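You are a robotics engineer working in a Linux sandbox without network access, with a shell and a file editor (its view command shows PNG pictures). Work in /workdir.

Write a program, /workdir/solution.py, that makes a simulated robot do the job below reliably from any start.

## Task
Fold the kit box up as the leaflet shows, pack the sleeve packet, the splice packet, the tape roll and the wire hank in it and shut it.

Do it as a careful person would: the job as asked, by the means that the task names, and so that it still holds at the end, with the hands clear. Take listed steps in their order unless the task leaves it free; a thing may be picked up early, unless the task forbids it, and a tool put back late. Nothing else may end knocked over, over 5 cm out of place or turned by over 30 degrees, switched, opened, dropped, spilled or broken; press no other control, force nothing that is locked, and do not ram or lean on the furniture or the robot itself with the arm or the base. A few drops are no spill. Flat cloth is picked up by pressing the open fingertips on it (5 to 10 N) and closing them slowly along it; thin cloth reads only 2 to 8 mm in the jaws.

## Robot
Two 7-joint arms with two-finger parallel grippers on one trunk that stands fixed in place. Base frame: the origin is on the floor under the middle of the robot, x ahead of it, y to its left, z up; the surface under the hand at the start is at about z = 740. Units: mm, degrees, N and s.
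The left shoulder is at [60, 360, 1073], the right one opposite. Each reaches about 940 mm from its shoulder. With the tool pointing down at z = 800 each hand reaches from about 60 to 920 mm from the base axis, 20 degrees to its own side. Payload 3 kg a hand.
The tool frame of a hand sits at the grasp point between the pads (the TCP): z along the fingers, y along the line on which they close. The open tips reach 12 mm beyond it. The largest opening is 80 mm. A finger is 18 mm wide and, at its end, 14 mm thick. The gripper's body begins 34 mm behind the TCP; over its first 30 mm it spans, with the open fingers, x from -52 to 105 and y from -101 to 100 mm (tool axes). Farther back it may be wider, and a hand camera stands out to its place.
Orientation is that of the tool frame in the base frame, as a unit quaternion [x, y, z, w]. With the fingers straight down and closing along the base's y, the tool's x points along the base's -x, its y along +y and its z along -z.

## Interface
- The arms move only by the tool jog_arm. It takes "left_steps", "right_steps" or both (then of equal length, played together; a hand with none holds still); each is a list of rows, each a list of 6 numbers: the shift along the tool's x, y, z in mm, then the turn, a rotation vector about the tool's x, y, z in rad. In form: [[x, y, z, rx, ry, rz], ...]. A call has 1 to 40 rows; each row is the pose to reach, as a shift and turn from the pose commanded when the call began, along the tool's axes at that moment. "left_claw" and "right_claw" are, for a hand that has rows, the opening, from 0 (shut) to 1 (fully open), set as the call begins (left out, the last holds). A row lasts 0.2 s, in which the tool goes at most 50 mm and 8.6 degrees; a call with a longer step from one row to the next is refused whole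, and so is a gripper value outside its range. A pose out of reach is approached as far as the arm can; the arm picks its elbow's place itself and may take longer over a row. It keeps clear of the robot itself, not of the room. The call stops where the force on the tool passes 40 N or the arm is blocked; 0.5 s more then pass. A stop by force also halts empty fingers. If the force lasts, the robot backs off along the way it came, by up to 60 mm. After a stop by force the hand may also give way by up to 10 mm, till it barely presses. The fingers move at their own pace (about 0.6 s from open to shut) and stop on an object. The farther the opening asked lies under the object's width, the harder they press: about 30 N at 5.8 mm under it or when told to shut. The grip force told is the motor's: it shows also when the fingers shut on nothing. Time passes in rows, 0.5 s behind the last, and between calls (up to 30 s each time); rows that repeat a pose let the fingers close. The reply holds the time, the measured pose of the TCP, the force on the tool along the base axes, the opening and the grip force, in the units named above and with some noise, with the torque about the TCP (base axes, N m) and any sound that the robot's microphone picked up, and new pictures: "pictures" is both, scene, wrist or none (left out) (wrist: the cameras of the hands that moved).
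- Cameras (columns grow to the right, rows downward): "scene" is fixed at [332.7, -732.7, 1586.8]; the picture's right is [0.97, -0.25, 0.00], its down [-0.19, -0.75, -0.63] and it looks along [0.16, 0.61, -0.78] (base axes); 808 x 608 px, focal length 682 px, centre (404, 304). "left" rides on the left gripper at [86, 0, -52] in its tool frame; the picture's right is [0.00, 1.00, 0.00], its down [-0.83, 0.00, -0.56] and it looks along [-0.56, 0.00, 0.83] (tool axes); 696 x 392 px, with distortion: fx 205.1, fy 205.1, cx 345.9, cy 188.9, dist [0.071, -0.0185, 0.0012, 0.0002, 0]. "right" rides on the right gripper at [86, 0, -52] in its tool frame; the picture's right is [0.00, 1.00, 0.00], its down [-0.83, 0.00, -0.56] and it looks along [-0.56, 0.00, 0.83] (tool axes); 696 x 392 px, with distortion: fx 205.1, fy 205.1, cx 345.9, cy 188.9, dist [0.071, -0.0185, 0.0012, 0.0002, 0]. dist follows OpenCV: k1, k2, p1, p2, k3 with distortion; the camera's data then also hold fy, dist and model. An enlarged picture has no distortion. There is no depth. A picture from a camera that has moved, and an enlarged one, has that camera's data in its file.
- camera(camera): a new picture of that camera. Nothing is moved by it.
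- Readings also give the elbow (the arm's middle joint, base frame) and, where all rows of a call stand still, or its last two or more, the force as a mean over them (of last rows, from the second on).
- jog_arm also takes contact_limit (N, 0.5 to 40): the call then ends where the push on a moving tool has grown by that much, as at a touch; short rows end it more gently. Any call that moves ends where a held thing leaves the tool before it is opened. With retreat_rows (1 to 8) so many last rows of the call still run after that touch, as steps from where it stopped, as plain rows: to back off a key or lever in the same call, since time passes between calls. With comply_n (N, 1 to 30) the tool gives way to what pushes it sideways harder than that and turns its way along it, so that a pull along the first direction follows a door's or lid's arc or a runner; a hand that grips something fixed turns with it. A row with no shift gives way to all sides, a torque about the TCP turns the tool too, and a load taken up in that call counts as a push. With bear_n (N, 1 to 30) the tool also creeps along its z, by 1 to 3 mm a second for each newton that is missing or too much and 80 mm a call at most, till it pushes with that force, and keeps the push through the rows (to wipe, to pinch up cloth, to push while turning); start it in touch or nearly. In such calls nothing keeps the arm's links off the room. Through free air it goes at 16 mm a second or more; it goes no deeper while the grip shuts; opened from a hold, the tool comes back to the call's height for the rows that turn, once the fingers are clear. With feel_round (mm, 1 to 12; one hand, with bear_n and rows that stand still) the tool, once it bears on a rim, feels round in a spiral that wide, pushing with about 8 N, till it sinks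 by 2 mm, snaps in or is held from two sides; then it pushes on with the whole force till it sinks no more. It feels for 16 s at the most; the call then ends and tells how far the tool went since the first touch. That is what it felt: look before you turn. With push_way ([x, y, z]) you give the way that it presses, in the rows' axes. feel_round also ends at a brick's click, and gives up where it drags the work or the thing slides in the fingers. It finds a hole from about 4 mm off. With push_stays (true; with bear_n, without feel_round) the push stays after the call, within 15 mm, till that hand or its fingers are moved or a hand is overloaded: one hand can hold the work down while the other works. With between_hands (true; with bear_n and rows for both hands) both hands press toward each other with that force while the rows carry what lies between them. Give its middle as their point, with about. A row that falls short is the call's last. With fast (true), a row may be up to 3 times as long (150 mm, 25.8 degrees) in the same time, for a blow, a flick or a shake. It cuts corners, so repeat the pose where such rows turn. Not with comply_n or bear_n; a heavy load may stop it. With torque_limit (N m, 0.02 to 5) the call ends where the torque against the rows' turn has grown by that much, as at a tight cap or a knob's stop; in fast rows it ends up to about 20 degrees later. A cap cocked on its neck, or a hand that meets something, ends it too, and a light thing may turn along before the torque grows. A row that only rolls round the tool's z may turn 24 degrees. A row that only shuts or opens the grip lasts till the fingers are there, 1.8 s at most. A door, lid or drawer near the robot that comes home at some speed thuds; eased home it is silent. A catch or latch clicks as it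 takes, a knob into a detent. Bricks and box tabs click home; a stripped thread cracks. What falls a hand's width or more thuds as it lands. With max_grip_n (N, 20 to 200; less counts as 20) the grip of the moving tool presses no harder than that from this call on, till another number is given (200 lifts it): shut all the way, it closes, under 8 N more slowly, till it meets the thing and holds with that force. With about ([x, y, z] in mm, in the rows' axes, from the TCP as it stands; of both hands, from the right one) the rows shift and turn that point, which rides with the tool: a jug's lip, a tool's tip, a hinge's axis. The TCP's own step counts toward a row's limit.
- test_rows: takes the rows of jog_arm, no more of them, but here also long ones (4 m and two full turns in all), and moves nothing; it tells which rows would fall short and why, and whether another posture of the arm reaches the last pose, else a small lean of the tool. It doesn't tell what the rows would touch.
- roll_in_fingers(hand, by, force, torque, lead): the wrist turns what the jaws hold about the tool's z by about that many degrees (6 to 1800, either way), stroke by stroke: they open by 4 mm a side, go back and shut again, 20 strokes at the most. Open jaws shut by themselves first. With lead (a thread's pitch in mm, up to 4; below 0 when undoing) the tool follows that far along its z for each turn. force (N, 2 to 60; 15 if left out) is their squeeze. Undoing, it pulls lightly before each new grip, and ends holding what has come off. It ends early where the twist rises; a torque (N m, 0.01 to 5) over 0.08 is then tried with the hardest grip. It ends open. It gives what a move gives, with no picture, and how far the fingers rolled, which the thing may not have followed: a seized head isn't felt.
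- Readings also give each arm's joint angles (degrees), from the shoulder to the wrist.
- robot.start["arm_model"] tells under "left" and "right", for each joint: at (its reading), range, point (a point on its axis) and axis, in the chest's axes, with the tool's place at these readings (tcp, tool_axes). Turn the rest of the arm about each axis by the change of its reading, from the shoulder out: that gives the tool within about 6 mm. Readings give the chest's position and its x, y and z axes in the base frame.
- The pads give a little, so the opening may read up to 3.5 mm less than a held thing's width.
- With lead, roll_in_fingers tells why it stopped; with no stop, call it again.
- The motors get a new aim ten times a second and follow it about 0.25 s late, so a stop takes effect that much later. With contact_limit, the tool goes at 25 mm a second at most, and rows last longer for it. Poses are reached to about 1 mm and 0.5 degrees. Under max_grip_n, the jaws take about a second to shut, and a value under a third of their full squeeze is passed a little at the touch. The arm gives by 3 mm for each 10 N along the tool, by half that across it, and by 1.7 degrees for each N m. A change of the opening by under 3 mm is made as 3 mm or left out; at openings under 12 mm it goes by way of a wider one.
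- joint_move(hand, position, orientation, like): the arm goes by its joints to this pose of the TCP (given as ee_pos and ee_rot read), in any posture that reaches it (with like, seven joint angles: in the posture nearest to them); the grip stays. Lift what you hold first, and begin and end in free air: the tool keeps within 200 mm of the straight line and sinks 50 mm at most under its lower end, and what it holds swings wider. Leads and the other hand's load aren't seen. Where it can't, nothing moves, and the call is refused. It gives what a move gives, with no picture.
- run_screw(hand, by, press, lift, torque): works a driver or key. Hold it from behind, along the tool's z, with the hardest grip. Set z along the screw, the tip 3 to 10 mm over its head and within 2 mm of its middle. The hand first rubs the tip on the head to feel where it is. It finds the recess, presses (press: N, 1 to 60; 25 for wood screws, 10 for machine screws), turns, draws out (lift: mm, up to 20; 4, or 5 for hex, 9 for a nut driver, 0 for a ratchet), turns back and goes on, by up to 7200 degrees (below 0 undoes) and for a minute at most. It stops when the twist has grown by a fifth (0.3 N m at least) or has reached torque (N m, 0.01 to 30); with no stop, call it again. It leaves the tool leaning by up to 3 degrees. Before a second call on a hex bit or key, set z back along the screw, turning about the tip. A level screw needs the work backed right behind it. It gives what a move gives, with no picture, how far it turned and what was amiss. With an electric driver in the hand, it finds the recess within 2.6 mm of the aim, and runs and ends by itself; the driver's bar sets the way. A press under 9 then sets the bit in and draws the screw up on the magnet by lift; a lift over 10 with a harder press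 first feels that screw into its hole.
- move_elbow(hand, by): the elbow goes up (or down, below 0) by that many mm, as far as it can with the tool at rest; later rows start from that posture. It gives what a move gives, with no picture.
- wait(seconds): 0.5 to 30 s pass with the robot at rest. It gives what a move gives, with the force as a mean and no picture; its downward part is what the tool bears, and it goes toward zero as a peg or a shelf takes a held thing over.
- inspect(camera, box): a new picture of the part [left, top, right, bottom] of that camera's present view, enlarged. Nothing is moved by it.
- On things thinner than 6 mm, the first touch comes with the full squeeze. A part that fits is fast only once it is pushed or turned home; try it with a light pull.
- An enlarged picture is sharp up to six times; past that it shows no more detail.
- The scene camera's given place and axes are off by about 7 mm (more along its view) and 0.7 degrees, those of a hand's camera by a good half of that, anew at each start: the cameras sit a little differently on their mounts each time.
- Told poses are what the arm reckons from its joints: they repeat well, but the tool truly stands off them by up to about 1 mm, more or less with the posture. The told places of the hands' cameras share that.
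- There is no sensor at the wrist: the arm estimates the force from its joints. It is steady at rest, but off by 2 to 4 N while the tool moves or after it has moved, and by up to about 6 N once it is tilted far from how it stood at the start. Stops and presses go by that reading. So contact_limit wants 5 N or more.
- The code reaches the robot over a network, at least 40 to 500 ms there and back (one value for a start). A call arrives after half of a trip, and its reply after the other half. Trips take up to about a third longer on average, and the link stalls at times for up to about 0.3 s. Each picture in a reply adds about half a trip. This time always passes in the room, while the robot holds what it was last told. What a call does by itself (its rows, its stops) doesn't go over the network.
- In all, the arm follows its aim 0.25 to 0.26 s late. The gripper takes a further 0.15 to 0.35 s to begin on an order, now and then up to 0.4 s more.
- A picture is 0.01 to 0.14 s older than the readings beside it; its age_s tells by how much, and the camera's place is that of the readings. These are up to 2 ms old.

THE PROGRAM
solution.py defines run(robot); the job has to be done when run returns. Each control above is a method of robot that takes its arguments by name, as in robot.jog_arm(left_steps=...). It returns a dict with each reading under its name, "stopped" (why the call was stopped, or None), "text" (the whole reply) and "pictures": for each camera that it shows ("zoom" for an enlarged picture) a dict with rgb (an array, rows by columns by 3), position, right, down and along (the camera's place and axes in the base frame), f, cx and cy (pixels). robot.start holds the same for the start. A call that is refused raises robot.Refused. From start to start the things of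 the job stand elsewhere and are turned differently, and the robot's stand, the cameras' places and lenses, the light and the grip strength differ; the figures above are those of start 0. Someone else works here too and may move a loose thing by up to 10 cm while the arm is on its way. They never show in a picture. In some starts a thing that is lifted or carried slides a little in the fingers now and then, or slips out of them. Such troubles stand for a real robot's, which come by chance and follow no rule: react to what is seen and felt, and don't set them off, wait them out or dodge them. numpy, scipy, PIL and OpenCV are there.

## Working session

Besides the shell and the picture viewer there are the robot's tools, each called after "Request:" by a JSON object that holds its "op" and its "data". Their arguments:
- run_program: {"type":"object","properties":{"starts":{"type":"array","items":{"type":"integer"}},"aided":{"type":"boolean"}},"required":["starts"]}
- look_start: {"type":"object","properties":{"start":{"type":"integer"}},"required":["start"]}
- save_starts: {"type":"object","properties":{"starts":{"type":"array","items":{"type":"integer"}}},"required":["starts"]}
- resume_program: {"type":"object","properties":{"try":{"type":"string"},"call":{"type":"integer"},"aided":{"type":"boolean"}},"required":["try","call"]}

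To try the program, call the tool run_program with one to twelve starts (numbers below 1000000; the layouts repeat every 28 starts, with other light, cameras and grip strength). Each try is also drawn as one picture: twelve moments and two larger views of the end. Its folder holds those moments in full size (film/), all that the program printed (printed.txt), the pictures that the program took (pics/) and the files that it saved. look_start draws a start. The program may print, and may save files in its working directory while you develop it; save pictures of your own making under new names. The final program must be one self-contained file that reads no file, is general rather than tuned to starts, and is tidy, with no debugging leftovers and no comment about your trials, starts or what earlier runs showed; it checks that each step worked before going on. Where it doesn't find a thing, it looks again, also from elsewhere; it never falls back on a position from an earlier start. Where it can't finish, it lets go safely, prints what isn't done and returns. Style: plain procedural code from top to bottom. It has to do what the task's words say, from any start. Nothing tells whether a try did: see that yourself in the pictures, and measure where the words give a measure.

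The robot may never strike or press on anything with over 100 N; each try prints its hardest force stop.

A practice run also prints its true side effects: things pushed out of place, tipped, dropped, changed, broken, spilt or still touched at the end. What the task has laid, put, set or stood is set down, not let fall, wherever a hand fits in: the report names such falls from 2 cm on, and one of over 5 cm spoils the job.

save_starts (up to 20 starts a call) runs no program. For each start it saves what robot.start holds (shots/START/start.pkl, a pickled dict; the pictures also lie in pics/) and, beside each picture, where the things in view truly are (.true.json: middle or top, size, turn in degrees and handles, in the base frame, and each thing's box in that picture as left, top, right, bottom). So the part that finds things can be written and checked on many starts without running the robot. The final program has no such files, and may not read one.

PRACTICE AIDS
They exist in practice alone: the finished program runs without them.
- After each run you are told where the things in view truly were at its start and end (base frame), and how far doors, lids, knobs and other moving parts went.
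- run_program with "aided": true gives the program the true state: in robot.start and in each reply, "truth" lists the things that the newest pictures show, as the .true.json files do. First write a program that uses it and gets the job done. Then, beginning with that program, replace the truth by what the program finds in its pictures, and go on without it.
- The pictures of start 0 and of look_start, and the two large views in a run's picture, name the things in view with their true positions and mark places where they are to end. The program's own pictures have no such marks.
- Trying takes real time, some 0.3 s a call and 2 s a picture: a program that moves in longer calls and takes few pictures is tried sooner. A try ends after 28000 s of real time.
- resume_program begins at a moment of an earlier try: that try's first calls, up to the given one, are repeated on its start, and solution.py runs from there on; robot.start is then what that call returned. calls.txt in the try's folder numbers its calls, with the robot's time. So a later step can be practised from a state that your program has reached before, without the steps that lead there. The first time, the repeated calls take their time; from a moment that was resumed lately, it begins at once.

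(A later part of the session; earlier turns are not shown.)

View /workdir/view/ov0.png

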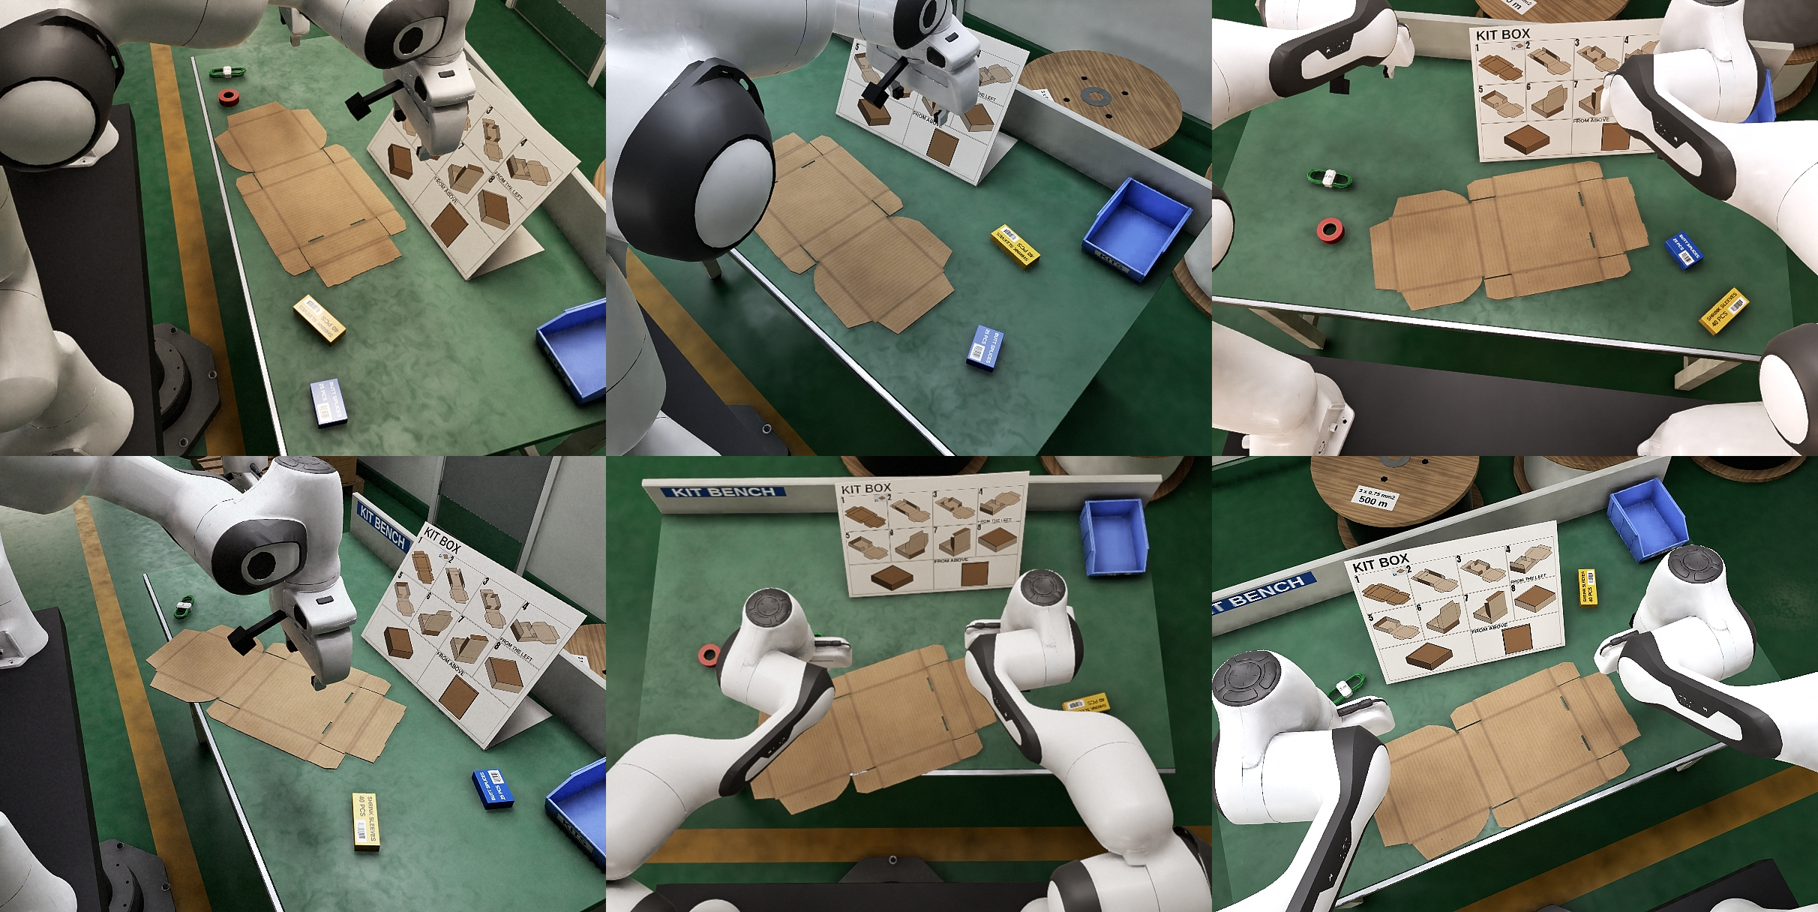

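View /workdir/view/ov6.png

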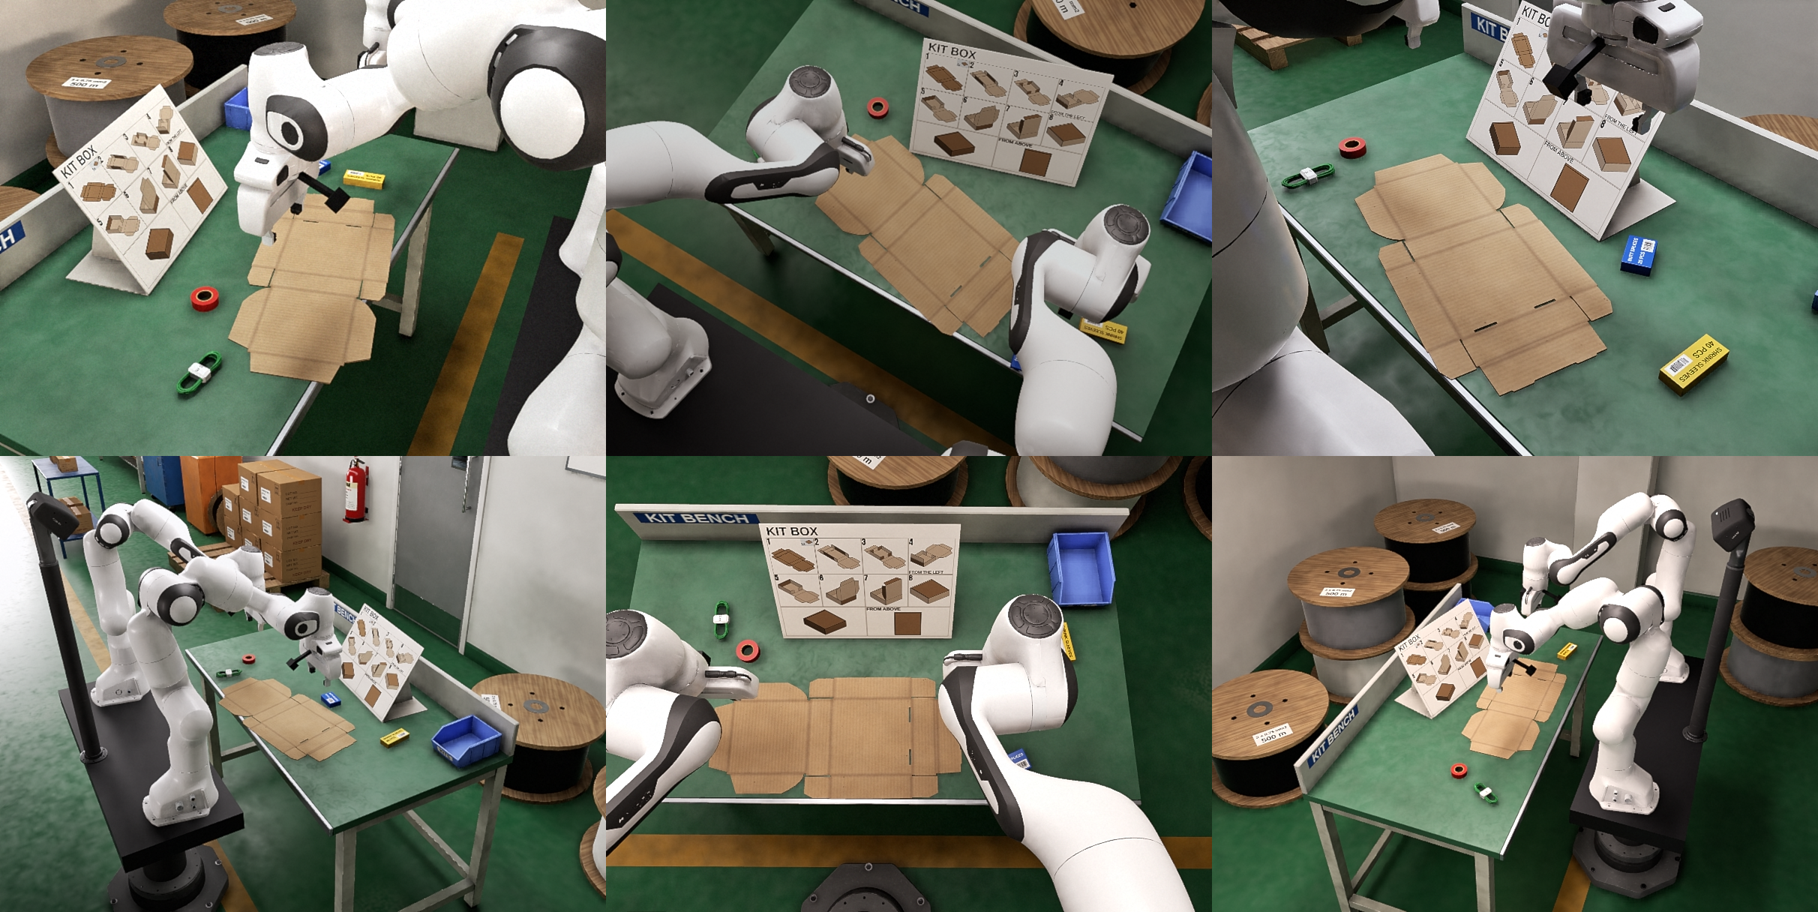

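View /workdir/view/ov12.png

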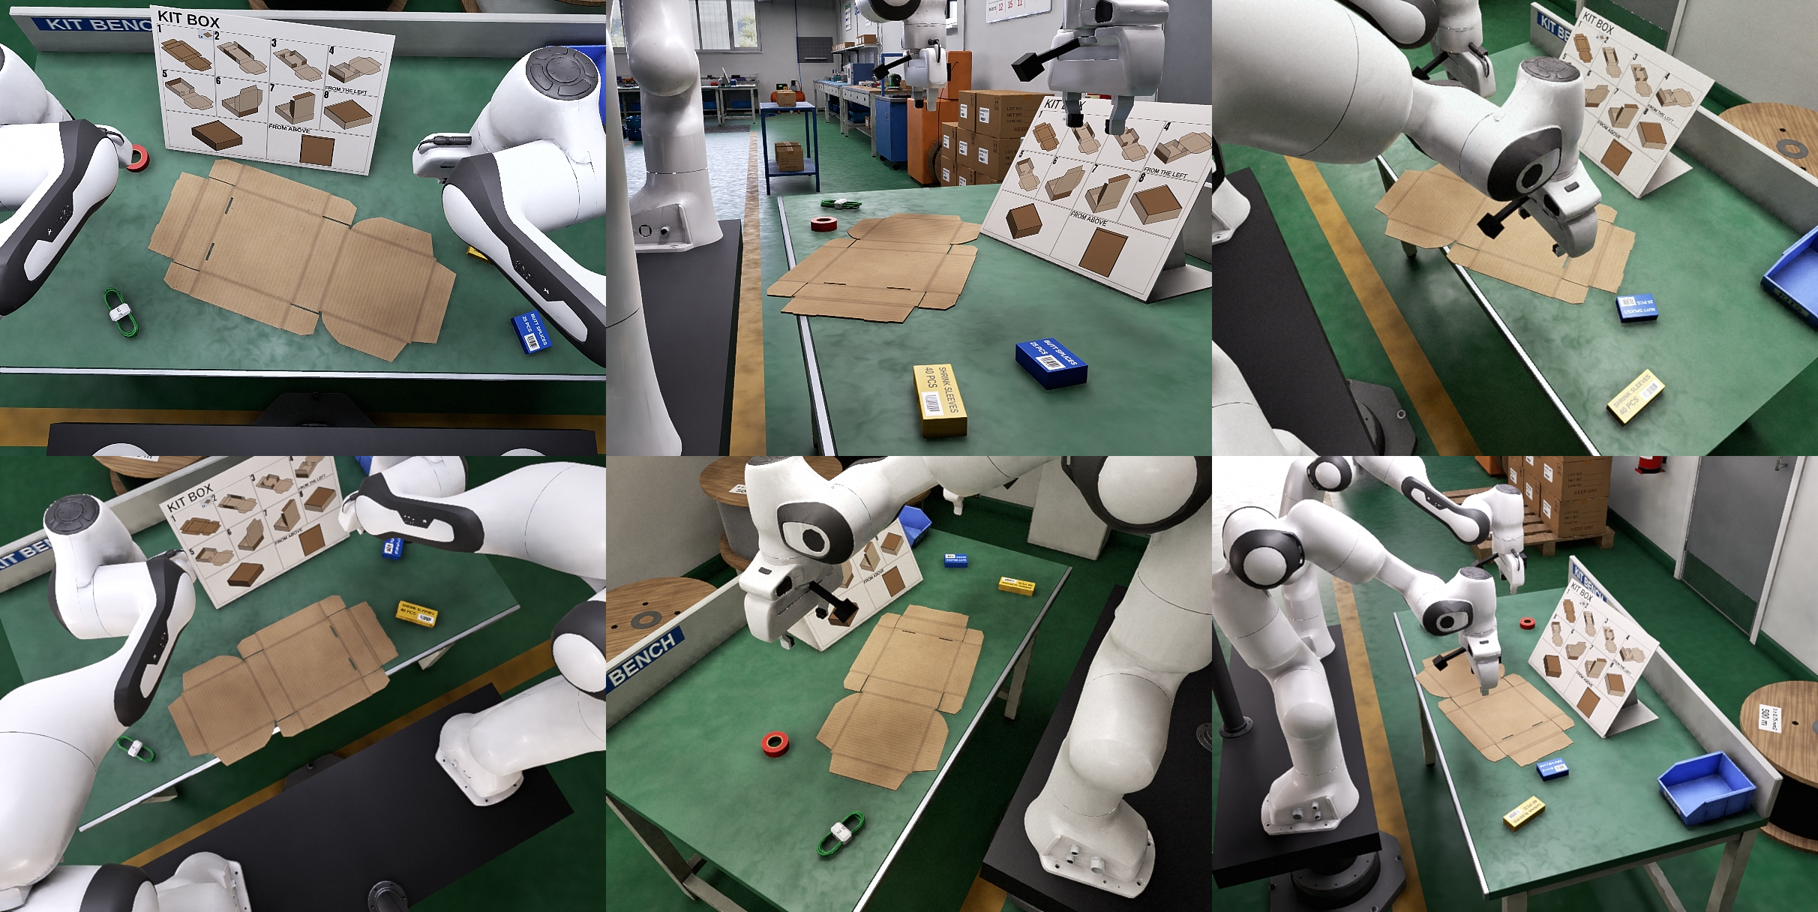

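View /workdir/view/ov18.png

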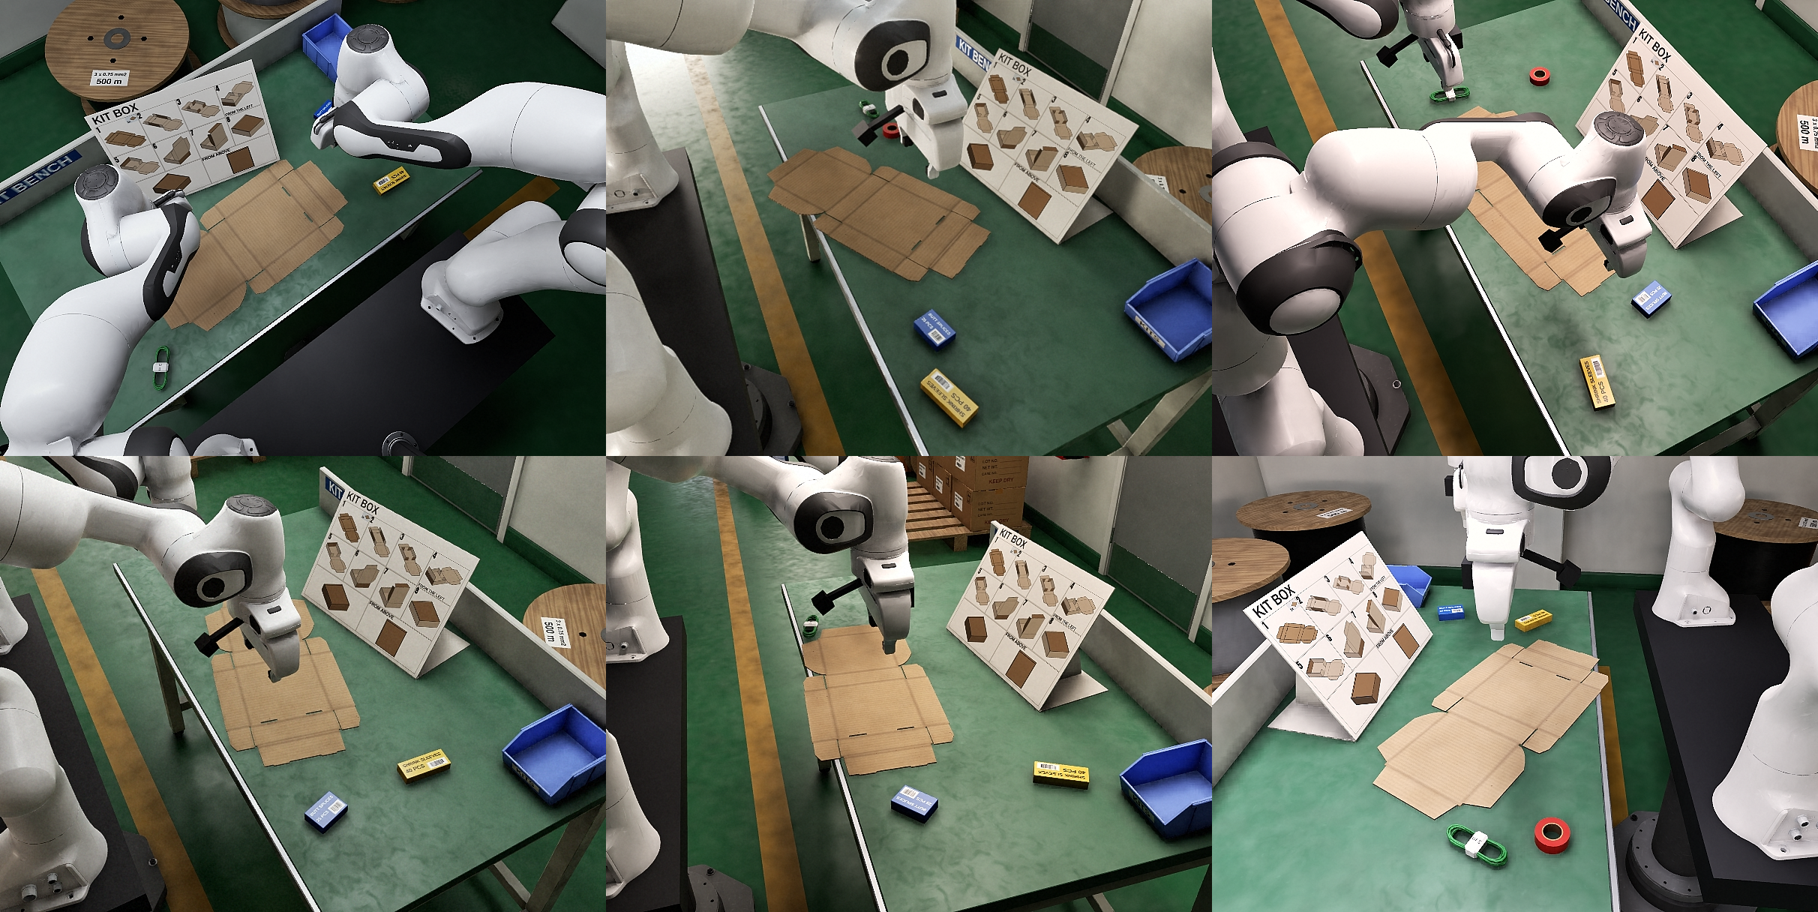

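```bash
cd /workdir; cat > solution.py <<'E'
import numpy as np, pickle
from PIL import Image
def run(robot):
    print(robot.start.get('truth'))
    out={}
    for n,b in dict(a=[200,20,370,110],b=[350,40,520,130],c=[200,90,370,180],d=[340,100,520,190],e=[200,140,520,240],f=[180,200,420,440],g=[380,240,620,490]).items():
        r=robot.inspect(camera='scene',box=b)
        p=r['pictures']['zoom']
        out[n]=p
        print(n,p['rgb'].shape,{k:v for k,v in p.items() if k!='rgb'})
        Image.fromarray(p['rgb']).save('z_%s.png'%n)
    print(r['text'])
    print(r.keys())
    pickle.dump(out,open('z.pkl','wb'))
E
```

```text
(no output)
```

Request:
{"op": "run_program", "data": {"starts": [12], "aided": true}}

```text
start 12: the program ran to its end; ended at 3 s after 7 calls; force stops 0; side effects: none; picture: runs/003_start12/film.png
truly, at the start (base frame, mm): kit box middle [505.0, 121.0, 741.0], turned 161.0 degrees; sleeve packet middle [488.0, -335.0, 750.0], turned 68.0 degrees; kit box inside top [504.0, 119.0, 743.0], turned 161.0 degrees; splice packet middle [338.0, -391.0, 750.0], turned -161.0 degrees; tape roll middle [679.0, 385.0, 749.0], turned 2.0 degrees; wire hank middle [364.0, 383.0, 750.0], turned 33.0 degrees; kit box inner wall middle [565.0, 293.0, 741.0], turned to -0.0 degrees (shut 90.0, open 0.0); kit box wall top middle [555.0, 266.0, 741.0], turned to -0.0 degrees (shut 90.0, open 0.0); kit box front wall middle [545.0, 237.0, 741.0], turned to -0.0 degrees (shut 90.0, open 0.0); kit box left lid wing middle [527.0, -146.0, 741.0], turned to 0.0 degrees (shut 90.0, open 0.0); kit box right front ear middle [434.0, 275.0, 741.0], turned to -0.0 degrees (shut 90.0, open 0.0); kit box lid flap middle [389.0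, -215.0, 741.0], turned to 0.0 degrees (shut 90.0, open 0.0); kit box lid middle [426.0, -107.0, 741.0], turned to 0.0 degrees (shut 90.0, open 0.0); kit box left front ear middle [657.0, 198.0, 741.0], turned to -0.0 degrees (shut 90.0, open 0.0); kit box left back ear middle [577.0, -34.0, 741.0], turned to 0.0 degrees (shut 90.0, open 0.0); kit box back wall middle [465.0, 4.0, 741.0], turned to -0.0 degrees (shut 90.0, open 0.0)
truly, at the end (base frame, mm): kit box middle [505.0, 121.0, 741.0], turned 161.0 degrees; sleeve packet middle [488.0, -335.0, 750.0], turned 68.0 degrees; kit box inside top [504.0, 119.0, 743.0], turned 161.0 degrees; splice packet middle [338.0, -391.0, 750.0], turned -161.0 degrees; tape roll middle [679.0, 385.0, 749.0], turned 2.0 degrees; wire hank middle [364.0, 383.0, 750.0], turned 33.0 degrees; kit box inner wall middle [565.0, 293.0, 741.0], turned to -0.0 degrees (shut 90.0, open 0.0); kit box wall top middle [555.0, 266.0, 741.0], turned to -0.0 degrees (shut 90.0, open 0.0); kit box front wall middle [545.0, 237.0, 741.0], turned to -0.0 degrees (shut 90.0, open 0.0); kit box left lid wing middle [527.0, -146.0, 741.0], turned to 0.0 degrees (shut 90.0, open 0.0); kit box right front ear middle [434.0, 275.0, 741.0], turned to -0.0 degrees (shut 90.0, open 0.0); kit box lid flap middle [389.0, -215.0, 741.0], turned to 0.0 degrees (shut 90.0, open 0.0); kit box lid middle [426.0, -107.0, 741.0], turned to 0.0 degrees (shut 90.0, open 0.0); kit box left front ear middle [657.0, 198.0, 741.0], turned to -0.0 degrees (shut 90.0, open 0.0); kit box left back ear middle [577.0, -34.0, 741.0], turned to 0.0 degrees (shut 90.0, open 0.0); kit box back wall middle [465.0, 4.0, 741.0], turned to -0.0 degrees (shut 90.0, open 0.0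)
truly, parts that move: kit box inner wall turns from 90 (shut) to 0 (open) degrees: -0 at the start, -0 to -0 on the way, -0 at the end; kit box wall top turns from 90 (shut) to 0 (open) degrees: -0 at the start, -0 to -0 on the way, -0 at the end; kit box front wall turns from 90 (shut) to 0 (open) degrees: -0 at the start, -0 to -0 on the way, -0 at the end; kit box left lid wing turns from 90 (shut) to 0 (open) degrees: 0 at the start, 0 to 0 on the way, 0 at the end; kit box right front ear turns from 90 (shut) to 0 (open) degrees: -0 at the start, -0 to -0 on the way, -0 at the end; kit box lid flap turns from 90 (shut) to 0 (open) degrees: 0 at the start, 0 to 0 on the way, 0 at the end; kit box lid turns from 90 (shut) to 0 (open) degrees: 0 at the start, 0 to 0 on the way, 0 at the end; kit box left front ear turns from 90 (shut) to 0 (open) degrees: -0 at the start, -0 to -0 on the way, -0 at the end
t ear', 'centre': [657.0, 198.0, 741.0], 'handles': [[654.0, 223.0, 741.0]], 'moves': 'turns', 'axis': [0.95, -0.33, 0.0], 'pivot': [648.0, 170.0, 741.0], 'now': -0.0, 'shut_open': [90.0, 0.0]}, {'name': 'kit box left back ear', 'centre': [577.0, -34.0, 741.0], 'handles': [[559.0, -52.0, 741.0]], 'moves': 'turns', 'axis': [-0.95, 0.33, 0.0], 'pivot': [587.0, -6.0, 741.0], 'now': 0.0, 'shut_open': [90.0, 0.0]}, {'name': 'kit box back wall', 'centre': [465.0, 4.0, 741.0], 'moves': 'turns', 'axis': [-0.95, 0.33, 0.0], 'pivot': [473.0, 29.0, 741.0], 'now': -0.0, 'shut_open': [90.0, 0.0]}]
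a (608, 808, 3) {'position': array([ 215.2,   41.6, 1848.4]), 'right': array([ 0.0042, -1.    ,  0.    ]), 'down': array([-0.9634, -0.0041, -0.2679]), 'along': array([ 0.2679,  0.0011, -0.9635]), 'f': 3658.8, 'cx': 969.6, 'cy': 1440.0, 'age_s': 0.071}
b (608, 808, 3) {'position': array([ 215.2,   41.6, 1848.4]), 'right': array([ 0.0042, -1.    ,  0.    ]), 'down': array([-0.9634, -0.0041, -0.2679]), 'along': array([ 0.2679,  0.0011, -0.9635]), 'f': 3658.8, 'cx': 256.7, 'cy': 1344.9, 'age_s': 0.044}
c (608, 808, 3) {'position': array([ 215.2,   41.6, 1848.4]), 'right': array([ 0.0042, -1.    ,  0.    ]), 'down': array([-0.9634, -0.0041, -0.2679]), 'along': array([ 0.2679,  0.0011, -0.9635]), 'f': 3658.8, 'cx': 969.6, 'cy': 1107.2, 'age_s': 0.104}
d (608, 808, 3) {'position': array([ 215.2,   41.6, 1848.4]), 'right': array([ 0.0042, -1.    ,  0.    ]), 'down': array([-0.9634, -0.0041, -0.2679]), 'along': array([ 0.2679,  0.0011, -0.9635]), 'f': 3455.5, 'cx': 287.3, 'cy': 1017.7, 'age_s': 0.097}
e (608, 808, 3) {'position': array([ 215.2,   41.6, 1848.4]), 'right': array([ 0.0042, -1.    ,  0.    ]), 'down': array([-0.9634, -0.0041, -0.2679]), 'along': array([ 0.2679,  0.0011, -0.9635]), 'f': 1943.7, 'cx': 515.1, 'cy': 591.8, 'age_s': 0.081}
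f (608, 808, 3) {'position': array([ 215.2,   41.6, 1848.4]), 'right': array([ 0.0042, -1.    ,  0.    ]), 'down': array([-0.9634, -0.0041, -0.2679]), 'along': array([ 0.2679,  0.0011, -0.9635]), 'f': 1950.2, 'cx': 667.5, 'cy': 263.5, 'age_s': 0.054}
g (608, 808, 3) {'position': array([ 215.2,   41.6, 1848.4]), 'right': array([ 0.0042, -1.    ,  0.    ]), 'down': array([-0.9634, -0.0041, -0.2679]), 'along': array([ 0.2679,  0.0011, -0.9635]), 'f': 1872.2, 'cx': 170.5, 'cy': 155.6, 'age_s': 0.048}
2.43 times; it has an f, cx and cy of its own
dict_keys(['stopped', 'text', '2.43 times; it has an f, cx and cy of its own', 'truth', 'pictures'])
```

```bash
cd /workdir; ls -R runs/003_start12 | head -50; python3 -c "
from PIL import Image; import numpy as np
I=[np.array(Image.open('runs/003_start12/z_%s.png'%n)) for n in 'abcdfg']
Image.fromarray(np.vstack([np.hstack(I[:2]),np.hstack(I[2:4])])).save('view/leaf.png')
Image.fromarray(np.hstack(I[4:])).save('view/blank.png')
"
```

```text
runs/003_start12:
calls.txt
film
film.png
pics
printed.txt
solution.py
z.pkl
z_a.png
z_b.png
z_c.png
z_d.png
z_e.png
z_f.png
z_g.png

runs/003_start12/film:
00_0s.png
01_0s.png
02_0s.png
03_0s.png
04_0s.png
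05_0s.png
06_3s.png
07_3s.png
08_3s.png
09_3s.png
10_3s.png
11_3s.png

runs/003_start12/pics:
000_left.json
000_left.png
000_right.json
000_right.png
000_scene.json
000_scene.png
001_zoom.json
001_zoom.png
002_zoom.json
002_zoom.png
003_zoom.json
003_zoom.png
004_zoom.json
004_zoom.png
005_zoom.json
005_zoom.png
006_zoom.json
006_zoom.png
007_zoom.json
```

View /workdir/view/leaf.png

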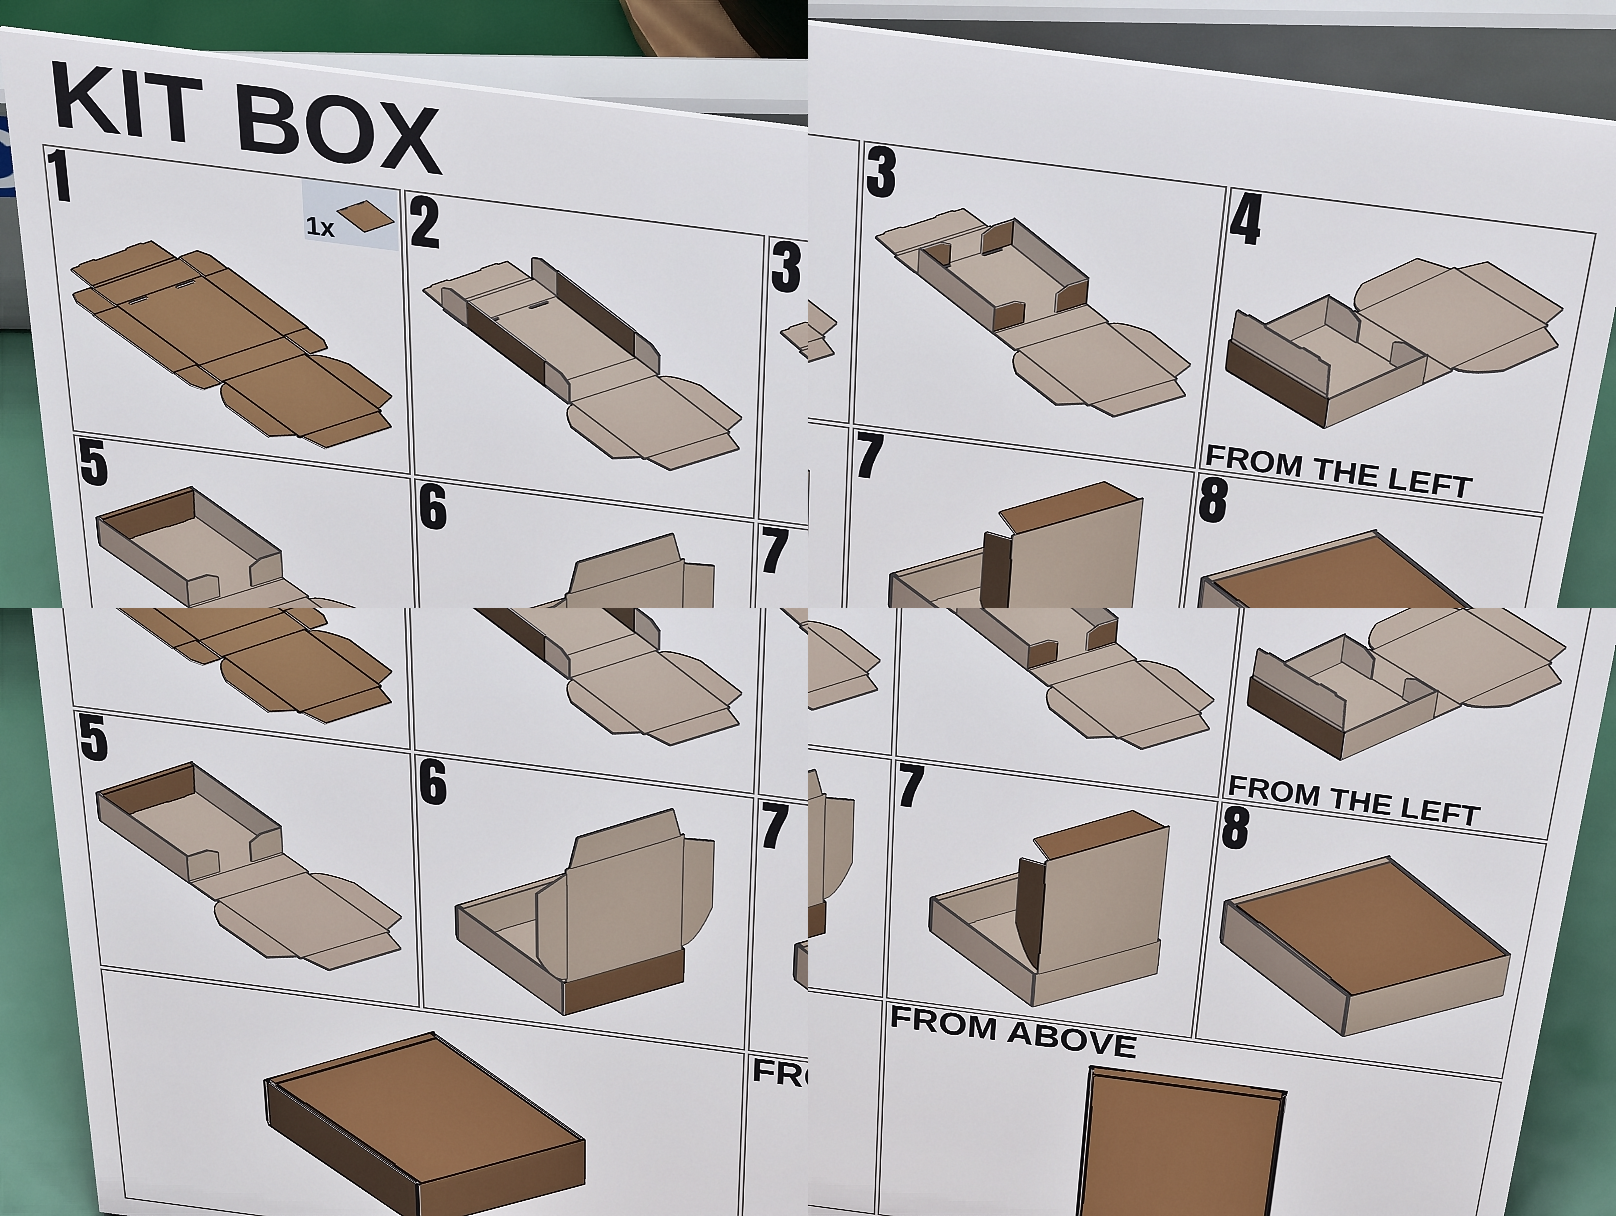

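```bash
cd /workdir; cat > tools/geo.py <<'E'
import json,pickle,numpy as np,collections
acc=collections.defaultdict(lambda: collections.defaultdict(list))
for s in range(28):
  T={}
  for c in ['scene','left','right']:
    d=json.load(open(f'shots/{s}/pics/000_{c}.true.json'))
    T.update({t['name']:t for t in d['things']})
  c=np.array(T['kit box']['centre']); 
  a=T.get('kit box lid flap',T.get('kit box lid')); b=T.get('kit box inner wall',T.get('kit box front wall',T['kit box']))
  if a is None: continue
  v=np.array(a['centre'])-np.array(b['centre']); yaw=np.arctan2(v[1],v[0])-np.pi/2
  R=np.array([[np.cos(yaw),-np.sin(yaw),0],[np.sin(yaw),np.cos(yaw),0],[0,0,1]])
  for n,t in T.items():
    if 'pivot' in t:
        acc[n]['c'].append(R.T@(np.array(t['centre'])-c)); acc[n]['p'].append(R.T@(np.array(t['pivot'])-c)); acc[n]['a'].append(R.T@np.array(t['axis']))
        acc[n]['so'].append(t['shut_open'])
        if 'handles' in t: acc[n]['h'].append(R.T@(np.array(t['handles'][0])-c))
  if 'leaflet' in T: print(s,'leaflet',R.T@(np.array(T['leaflet']['centre'])-c), T['leaflet']['yaw']-np.degrees(yaw))
for n in sorted(acc):
    print(n,len(acc[n]['c']),{k:np.round(np.mean(v,0),1).tolist() for k,v in acc[n].items()}, np.std(acc[n]['p'],0).round(1))
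E
python3 tools/geo.py
cat > tools/rect.py <<'E'
import pickle,numpy as np,cv2
from PIL import Image
Z=pickle.load(open('runs/003_start12/z.pkl','rb'))
c=np.array([505,121,743.]);yaw=np.radians(161)
R=np.array([[np.cos(yaw),-np.sin(yaw),0],[np.sin(yaw),np.cos(yaw),0],[0,0,1]])
S=2.6
ys=np.arange(-240,410,1/S);xs=np.arange(170,-170,-1/S)
Y,X=np.meshgrid(ys[::-1],xs)
P=np.stack([X,Y,0*X],-1)@R.T+c
out=None
for n in 'gf':
    p=Z[n];d=P-p['position'];z=d@p['along'];u=d@p['right']/z*p['f']+p['cx'];v=d@p['down']/z*p['f']+p['cy']
    im=cv2.remap(p['rgb'],u.astype('f4'),v.astype('f4'),cv2.INTER_LINEAR)
    m=(u>1)&(u<806)&(v>1)&(v<606)
    if out is None: out=im
    else: out[m]=im[m]
for y in range(-200,401,50):
    px=int((ys[-1]-y)*S);cv2.line(out,(px,0),(px,15),(255,255,0));cv2.putText(out,str(y),(px,28),0,.45,(255,255,0))
for x in range(-150,151,50):
    py=int((170-x)*S);cv2.line(out,(0,py),(15,py),(255,255,0));cv2.putText(out,str(x),(16,py),0,.45,(255,255,0))
Image.fromarray(out).save('view/rect.png')
E
python3 tools/rect.py
```

```text
0 leaflet [ 271.05273578 -111.80078008  132.        ] -93.60289592275144
2 leaflet [ 255.84981299 -106.49823093  132.        ] -97.42395177059161
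13 leaflet [339.55549115 148.76514522 132.        ] -49.78388844269253
15 leaflet [359.38287574 -49.68851604 132.        ] -86.74683005981242
kit box back wall 25 {'c': [-0.1, 123.4, 0.0], 'p': [-0.1, 96.7, 0.0], 'a': [1.0, -0.0, 0.0], 'so': [90.0, 0.0]} [0.5 0.4 0. ]
kit box front wall 25 {'c': [0.1, -123.1, 0.0], 'p': [-0.1, -96.5, 0.0], 'a': [-1.0, 0.0, 0.0], 'so': [90.0, 0.0]} [0.5 0.4 0. ]
kit box inner wall 25 {'c': [0.0, -182.5, 0.0], 'p': [0.1, -156.3, 0.0], 'a': [-1.0, 0.0, 0.0], 'so': [90.0, 0.0], 'h': [0.0, -200.6, 0.0]} [0.4 0.4 0. ]
kit box left back ear 13 {'c': [-118.2, 122.6, 0.0], 'p': [-118.9, 93.1, 0.0], 'a': [1.0, -0.0, 0.0], 'so': [90.0, 0.0], 'h': [-107.5, 145.4, 0.0]} [0.3 0.3 0. ]
kit box left front ear 20 {'c': [-118.0, -122.6, 0.0], 'p': [-118.8, -93.3, 0.0], 'a': [-1.0, 0.0, 0.0], 'so': [90.0, 0.0], 'h': [-107.4, -145.3, 0.0]} [0.4 0.3 0. ]
kit box left lid wing 20 {'c': [-108.0, 244.8, 0.0], 'p': [-87.1, 241.3, 0.0], 'a': [0.0, 1.0, 0.0], 'so': [90.0, 0.0], 'h': [-124.1, 257.1, 0.0]} [0.6 0.4 0. ]
kit box left side 8 {'c': [-118.2, -0.0, 0.0], 'p': [-91.6, -0.1, 0.0], 'a': [0.0, 1.0, 0.0], 'so': [90.0, 0.0]} [0.5 0.3 0. ]
kit box lid 28 {'c': [0.0, 241.3, 0.0], 'p': [0.0, 149.5, 0.0], 'a': [1.0, -0.0, 0.0], 'so': [90.0, 0.0]} [0.4 0.4 0. ]
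kit box lid flap 26 {'c': [0.0, 354.8, 0.0], 'p': [-0.1, 332.6, 0.0], 'a': [1.0, -0.0, 0.0], 'so': [90.0, 0.0], 'h': [-0.0, 369.6, 0.0]} [0.5 0.4 0.2]
kit box right back ear 16 {'c': [118.1, 122.5, 0.0], 'p': [118.9, 93.2, 0.0], 'a': [1.0, -0.0, 0.0], 'so': [90.0, 0.0], 'h': [113.6, 145.1, 0.0]} [0.4 0.4 0. ]
kit box right front ear 14 {'c': [117.9, -122.6, 0.1], 'p': [118.7, -93.3, 0.1], 'a': [-1.0, -0.0, 0.0], 'so': [90.0, 0.0], 'h': [113.6, -145.3, 0.1]} [0.3 0.3 0.3]
kit box right lid wing 23 {'c': [107.8, 244.8, 0.0], 'p': [87.0, 241.4, 0.0], 'a': [-0.0, -1.0, 0.0], 'so': [90.0, 0.0], 'h': [123.9, 257.1, 0.0]} [0.5 0.4 0.2]
kit box right side 8 {'c': [118.3, -0.0, 0.0], 'p': [91.5, -0.0, 0.0], 'a': [-0.0, -1.0, 0.0], 'so': [90.0, 0.0]} [0.5 0.3 0. ]
kit box wall top 26 {'c': [0.0, -153.0, 0.0], 'p': [-0.0, -149.6, 0.0], 'a': [-1.0, 0.0, 0.0], 'so': [90.0, 0.0]} [0.4 0.4 0. ]
```

View /workdir/view/rect.png

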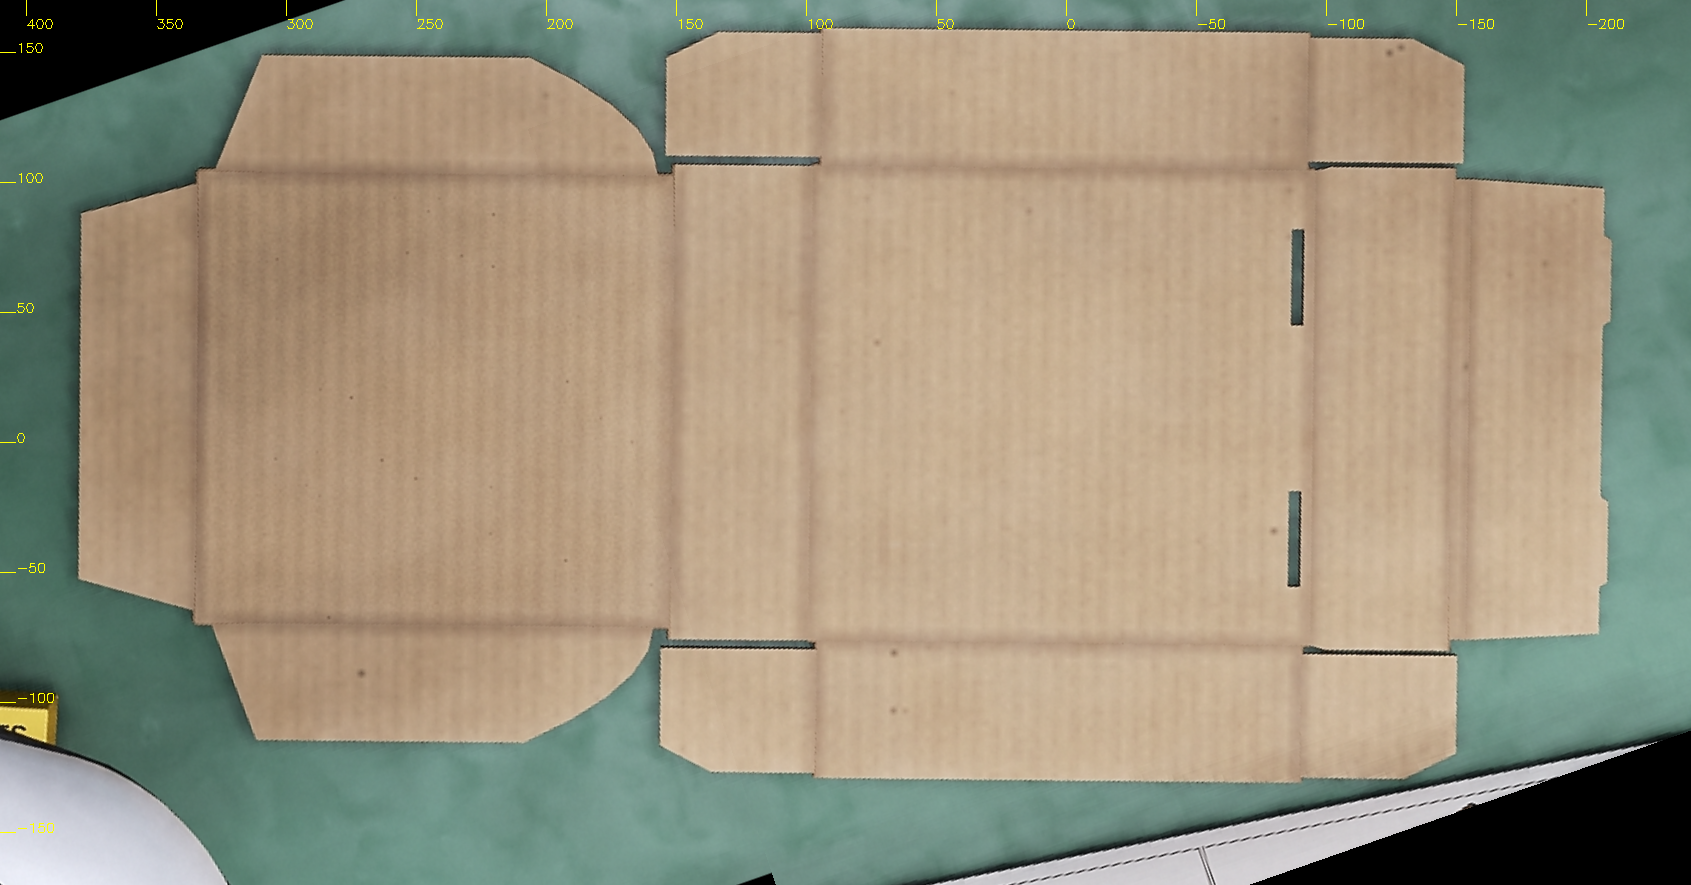

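```bash
cd /workdir; mkdir -p dev; cat > dev/lib.py <<'E'
import numpy as np, pickle, cv2
from PIL import Image
from scipy.spatial.transform import Rotation as Rot
S = dict(robot=None, last=None, cmd={}, truth={})
HANDS=('left','right')
def rot(axis,deg):
    a={'x':[1,0,0],'y':[0,1,0],'z':[0,0,1]}.get(axis) if isinstance(axis,str) else axis
    a=np.array(a,float)
    return Rot.from_rotvec(a/np.linalg.norm(a)*np.radians(deg)).as_matrix()
DOWN=np.diag([-1.,1,-1])
def note(r):
    if 'left_ee_pos' in r: S['last']=r
    for t in r.get('truth') or []: S['truth'][t['name'].replace('kit box ','')]=dict(t,t=S['last']['time_s'])
    return r
def measured(h):
    r=S['last']; return np.array(r[h+'_ee_pos'],float),Rot.from_quat(r[h+'_ee_rot']).as_matrix()
def sync(*hs):
    for h in hs or HANDS: S['cmd'][h]=measured(h)
def begin(robot):
    S['robot']=robot; note(robot.start)
    if S['last'] is None: note(robot.wait(seconds=0.5))
    sync()
def between(a,b,t):
    rv=Rot.from_matrix(a[1].T@b[1]).as_rotvec()
    return a[0]+(b[0]-a[0])*t, a[1]@Rot.from_rotvec(rv*t).as_matrix()
def ang(a,b): return np.degrees(Rot.from_matrix(a.T@b).magnitude())
def dense(paths,mm,deg):
    n=max(len(p) for p in paths.values()); out={h:[] for h in paths}; cur={h:S['cmd'][h] for h in paths}
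    for i in range(n):
        nxt={h:paths[h][min(i,len(paths[h])-1)] for h in paths}
        k=max(1,*[int(np.ceil(max(np.linalg.norm(nxt[h][0]-cur[h][0])/mm,ang(cur[h][1],nxt[h][1])/deg)-1e-6)) for h in paths])
        for h in paths: out[h]+=[between(cur[h],nxt[h],(j+1)/k) for j in range(k)]
        cur=nxt
    return out
def rows_of(h,poses):
    p0,R0=S['cmd'][h]
    return [[float(x) for x in np.r_[R0.T@(p-p0),Rot.from_matrix(R0.T@R).as_rotvec()]] for p,R in poses]
def move(paths,mm=40,deg=8,claw=None,**kw):
    d=dense(paths,mm,deg); n=len(next(iter(d.values()))); pics=kw.pop('pictures',None)
    for i in range(0,n,40):
        a=dict(kw)
        for h in d:
            a[h+'_steps']=rows_of(h,d[h][i:i+40])
            if claw and h in claw: a[h+'_claw']=claw[h]/80.
        if pics and i+40>=n: a['pictures']=pics
        r=note(S['robot'].jog_arm(**a))
        for h in d: S['cmd'][h]=d[h][i:i+40][-1]
        if r['stopped']:
            print('  STOP',r['stopped']); sync(*d); break
    return r
def box_frame():
    t=S['truth']['kit box']; T=S['truth']
    yaw=t['yaw']
    c=np.array(t['centre']); c[2]=740
    return c,rot('z',yaw)
def W(p,R=None):
    c,B=S['box']; p=c+B@np.array(p,float)
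    return p if R is None else (p,B@R)
def inbox(p):
    c,B=S['box']; return B.T@(np.array(p)-c)
SHORT={'left side':'Ls','right side':'Rs','left front ear':'Lf','right front ear':'Rf','left back ear':'Lb','right back ear':'Rb','front wall':'F','wall top':'T','inner wall':'I','back wall':'B','lid':'Lid','left lid wing':'Lw','right lid wing':'Rw','lid flap':'Fl'}
def show(tag='',hands=HANDS):
    r=S['last']; T=S['truth']; o='%s t=%.0f '%(tag,r['time_s'])
    o+=' '.join('%s=%.0f'%(v,T[k]['now']) for k,v in SHORT.items() if k in T and T[k]['t']==r['time_s'] and abs(T[k]['now'])>=0.5)
    if 'kit box' in T and 'box' in S: o+=' box%s y%.0f t%.0f'%(inbox(T['kit box']['centre']).round().astype(int).tolist(),T['kit box']['yaw'],T['kit box']['tilt'])
    for h in hands:
        if 'box' in S:
            p,R=measured(h)
            o+=' |%s %s F%s w%.0f'%(h[0],inbox(p+12*R[:,2]).round(1).tolist(),(S['box'][1].T@r[h+'_wrist_force']).round(1).tolist(),r[h+'_gripper_width'])
    for k in r:
        if 'sound' in k or 'heard' in k: o+=' SOUND %s %s'%(k,r[k])
    print(o)
def snap(name,cam='scene',at=None,half=200):
    rb=S['robot']
    if at is None: r=note(rb.camera(camera=cam)); p=r['pictures'][cam]
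    else:
        if 'scene' not in S: S['scene']=(rb.start.get('pictures') or {}).get('scene') or rb.camera(camera='scene')['pictures']['scene']
        c=S['scene']; d=np.array(at)-c['position']; z=d@c['along']; u=d@c['right']/z*c['f']+c['cx']; v=d@c['down']/z*c['f']+c['cy']; w=half/z*c['f']
        r=note(rb.inspect(camera='scene',box=[int(max(0,u-w)),int(max(0,v-.75*w)),int(min(808,u+w)),int(min(608,v+.75*w))])); p=r['pictures']['zoom']
    S['n']=S.get('n',0)+1
    Image.fromarray(p['rgb']).save('s%02d_%s.png'%(S['n'],name))
    return p
E
cat > tools/mk.sh <<'E'
#!/bin/bash
cat /workdir/dev/lib.py - > /workdir/solution.py
E
chmod +x tools/mk.sh
cat > tools/sheet.py <<'E'
import sys,glob,os,numpy as np,cv2
from PIL import Image
# usage: sheet.py [run prefix|last] [glob] [cols] [width]
run=sys.argv[1] if len(sys.argv)>1 else 'last'
d=sorted(glob.glob('/workdir/runs/*'),key=os.path.getmtime)[-1] if run=='last' else glob.glob('/workdir/runs/%s*'%run)[0]
fs=[]
for g in (sys.argv[2] if len(sys.argv)>2 else 's[0-9]*.png').split(','): fs+=sorted(glob.glob(d+'/'+g))
cols=int(sys.argv[3]) if len(sys.argv)>3 else 3; w=int(sys.argv[4]) if len(sys.argv)>4 else 500
I=[]
for f in fs:
    im=Image.open(f).convert('RGB'); a=np.array(im.resize((w,int(w*im.height/im.width)),Image.LANCZOS))
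    cv2.putText(a,os.path.basename(f)[:-4],(3,14),0,.5,(255,255,0),1); I.append(a)
h=max(a.shape[0] for a in I); I=[np.pad(a,((0,h-a.shape[0]),(0,0),(0,0))) for a in I]
while len(I)%cols: I.append(0*I[0])
Image.fromarray(np.vstack([np.hstack(I[i:i+cols]) for i in range(0,len(I),cols)])).save('/workdir/view/s.png'); print(d,len(fs))
E
tools/mk.sh <<'E'
def run(robot):
    begin(robot)
    c=robot.start['pictures']['scene']; print({k:v for k,v in c.items() if k!='rgb'})
    a=np.array(c['along']); a[2]=0; a/=np.linalg.norm(a)
    p=c['position']+a*600; p[2]=c['position'][2]-120
    yaw=np.degrees(np.arctan2(a[1],a[0]))
    out=[]
    for y in (yaw-90,yaw):
        r=move({'right':[(p,rot('z',y)@DOWN)]},claw={'right':30})
        print(r['text'])
        out.append((snap('f',at=p+[0,0,15],half=60),measured('right')))
        out.append((snap('h',at=p+[0,0,100],half=170),measured('right')))
    pickle.dump(out,open('h.pkl','wb'))
E
```

```text
(no output)
```

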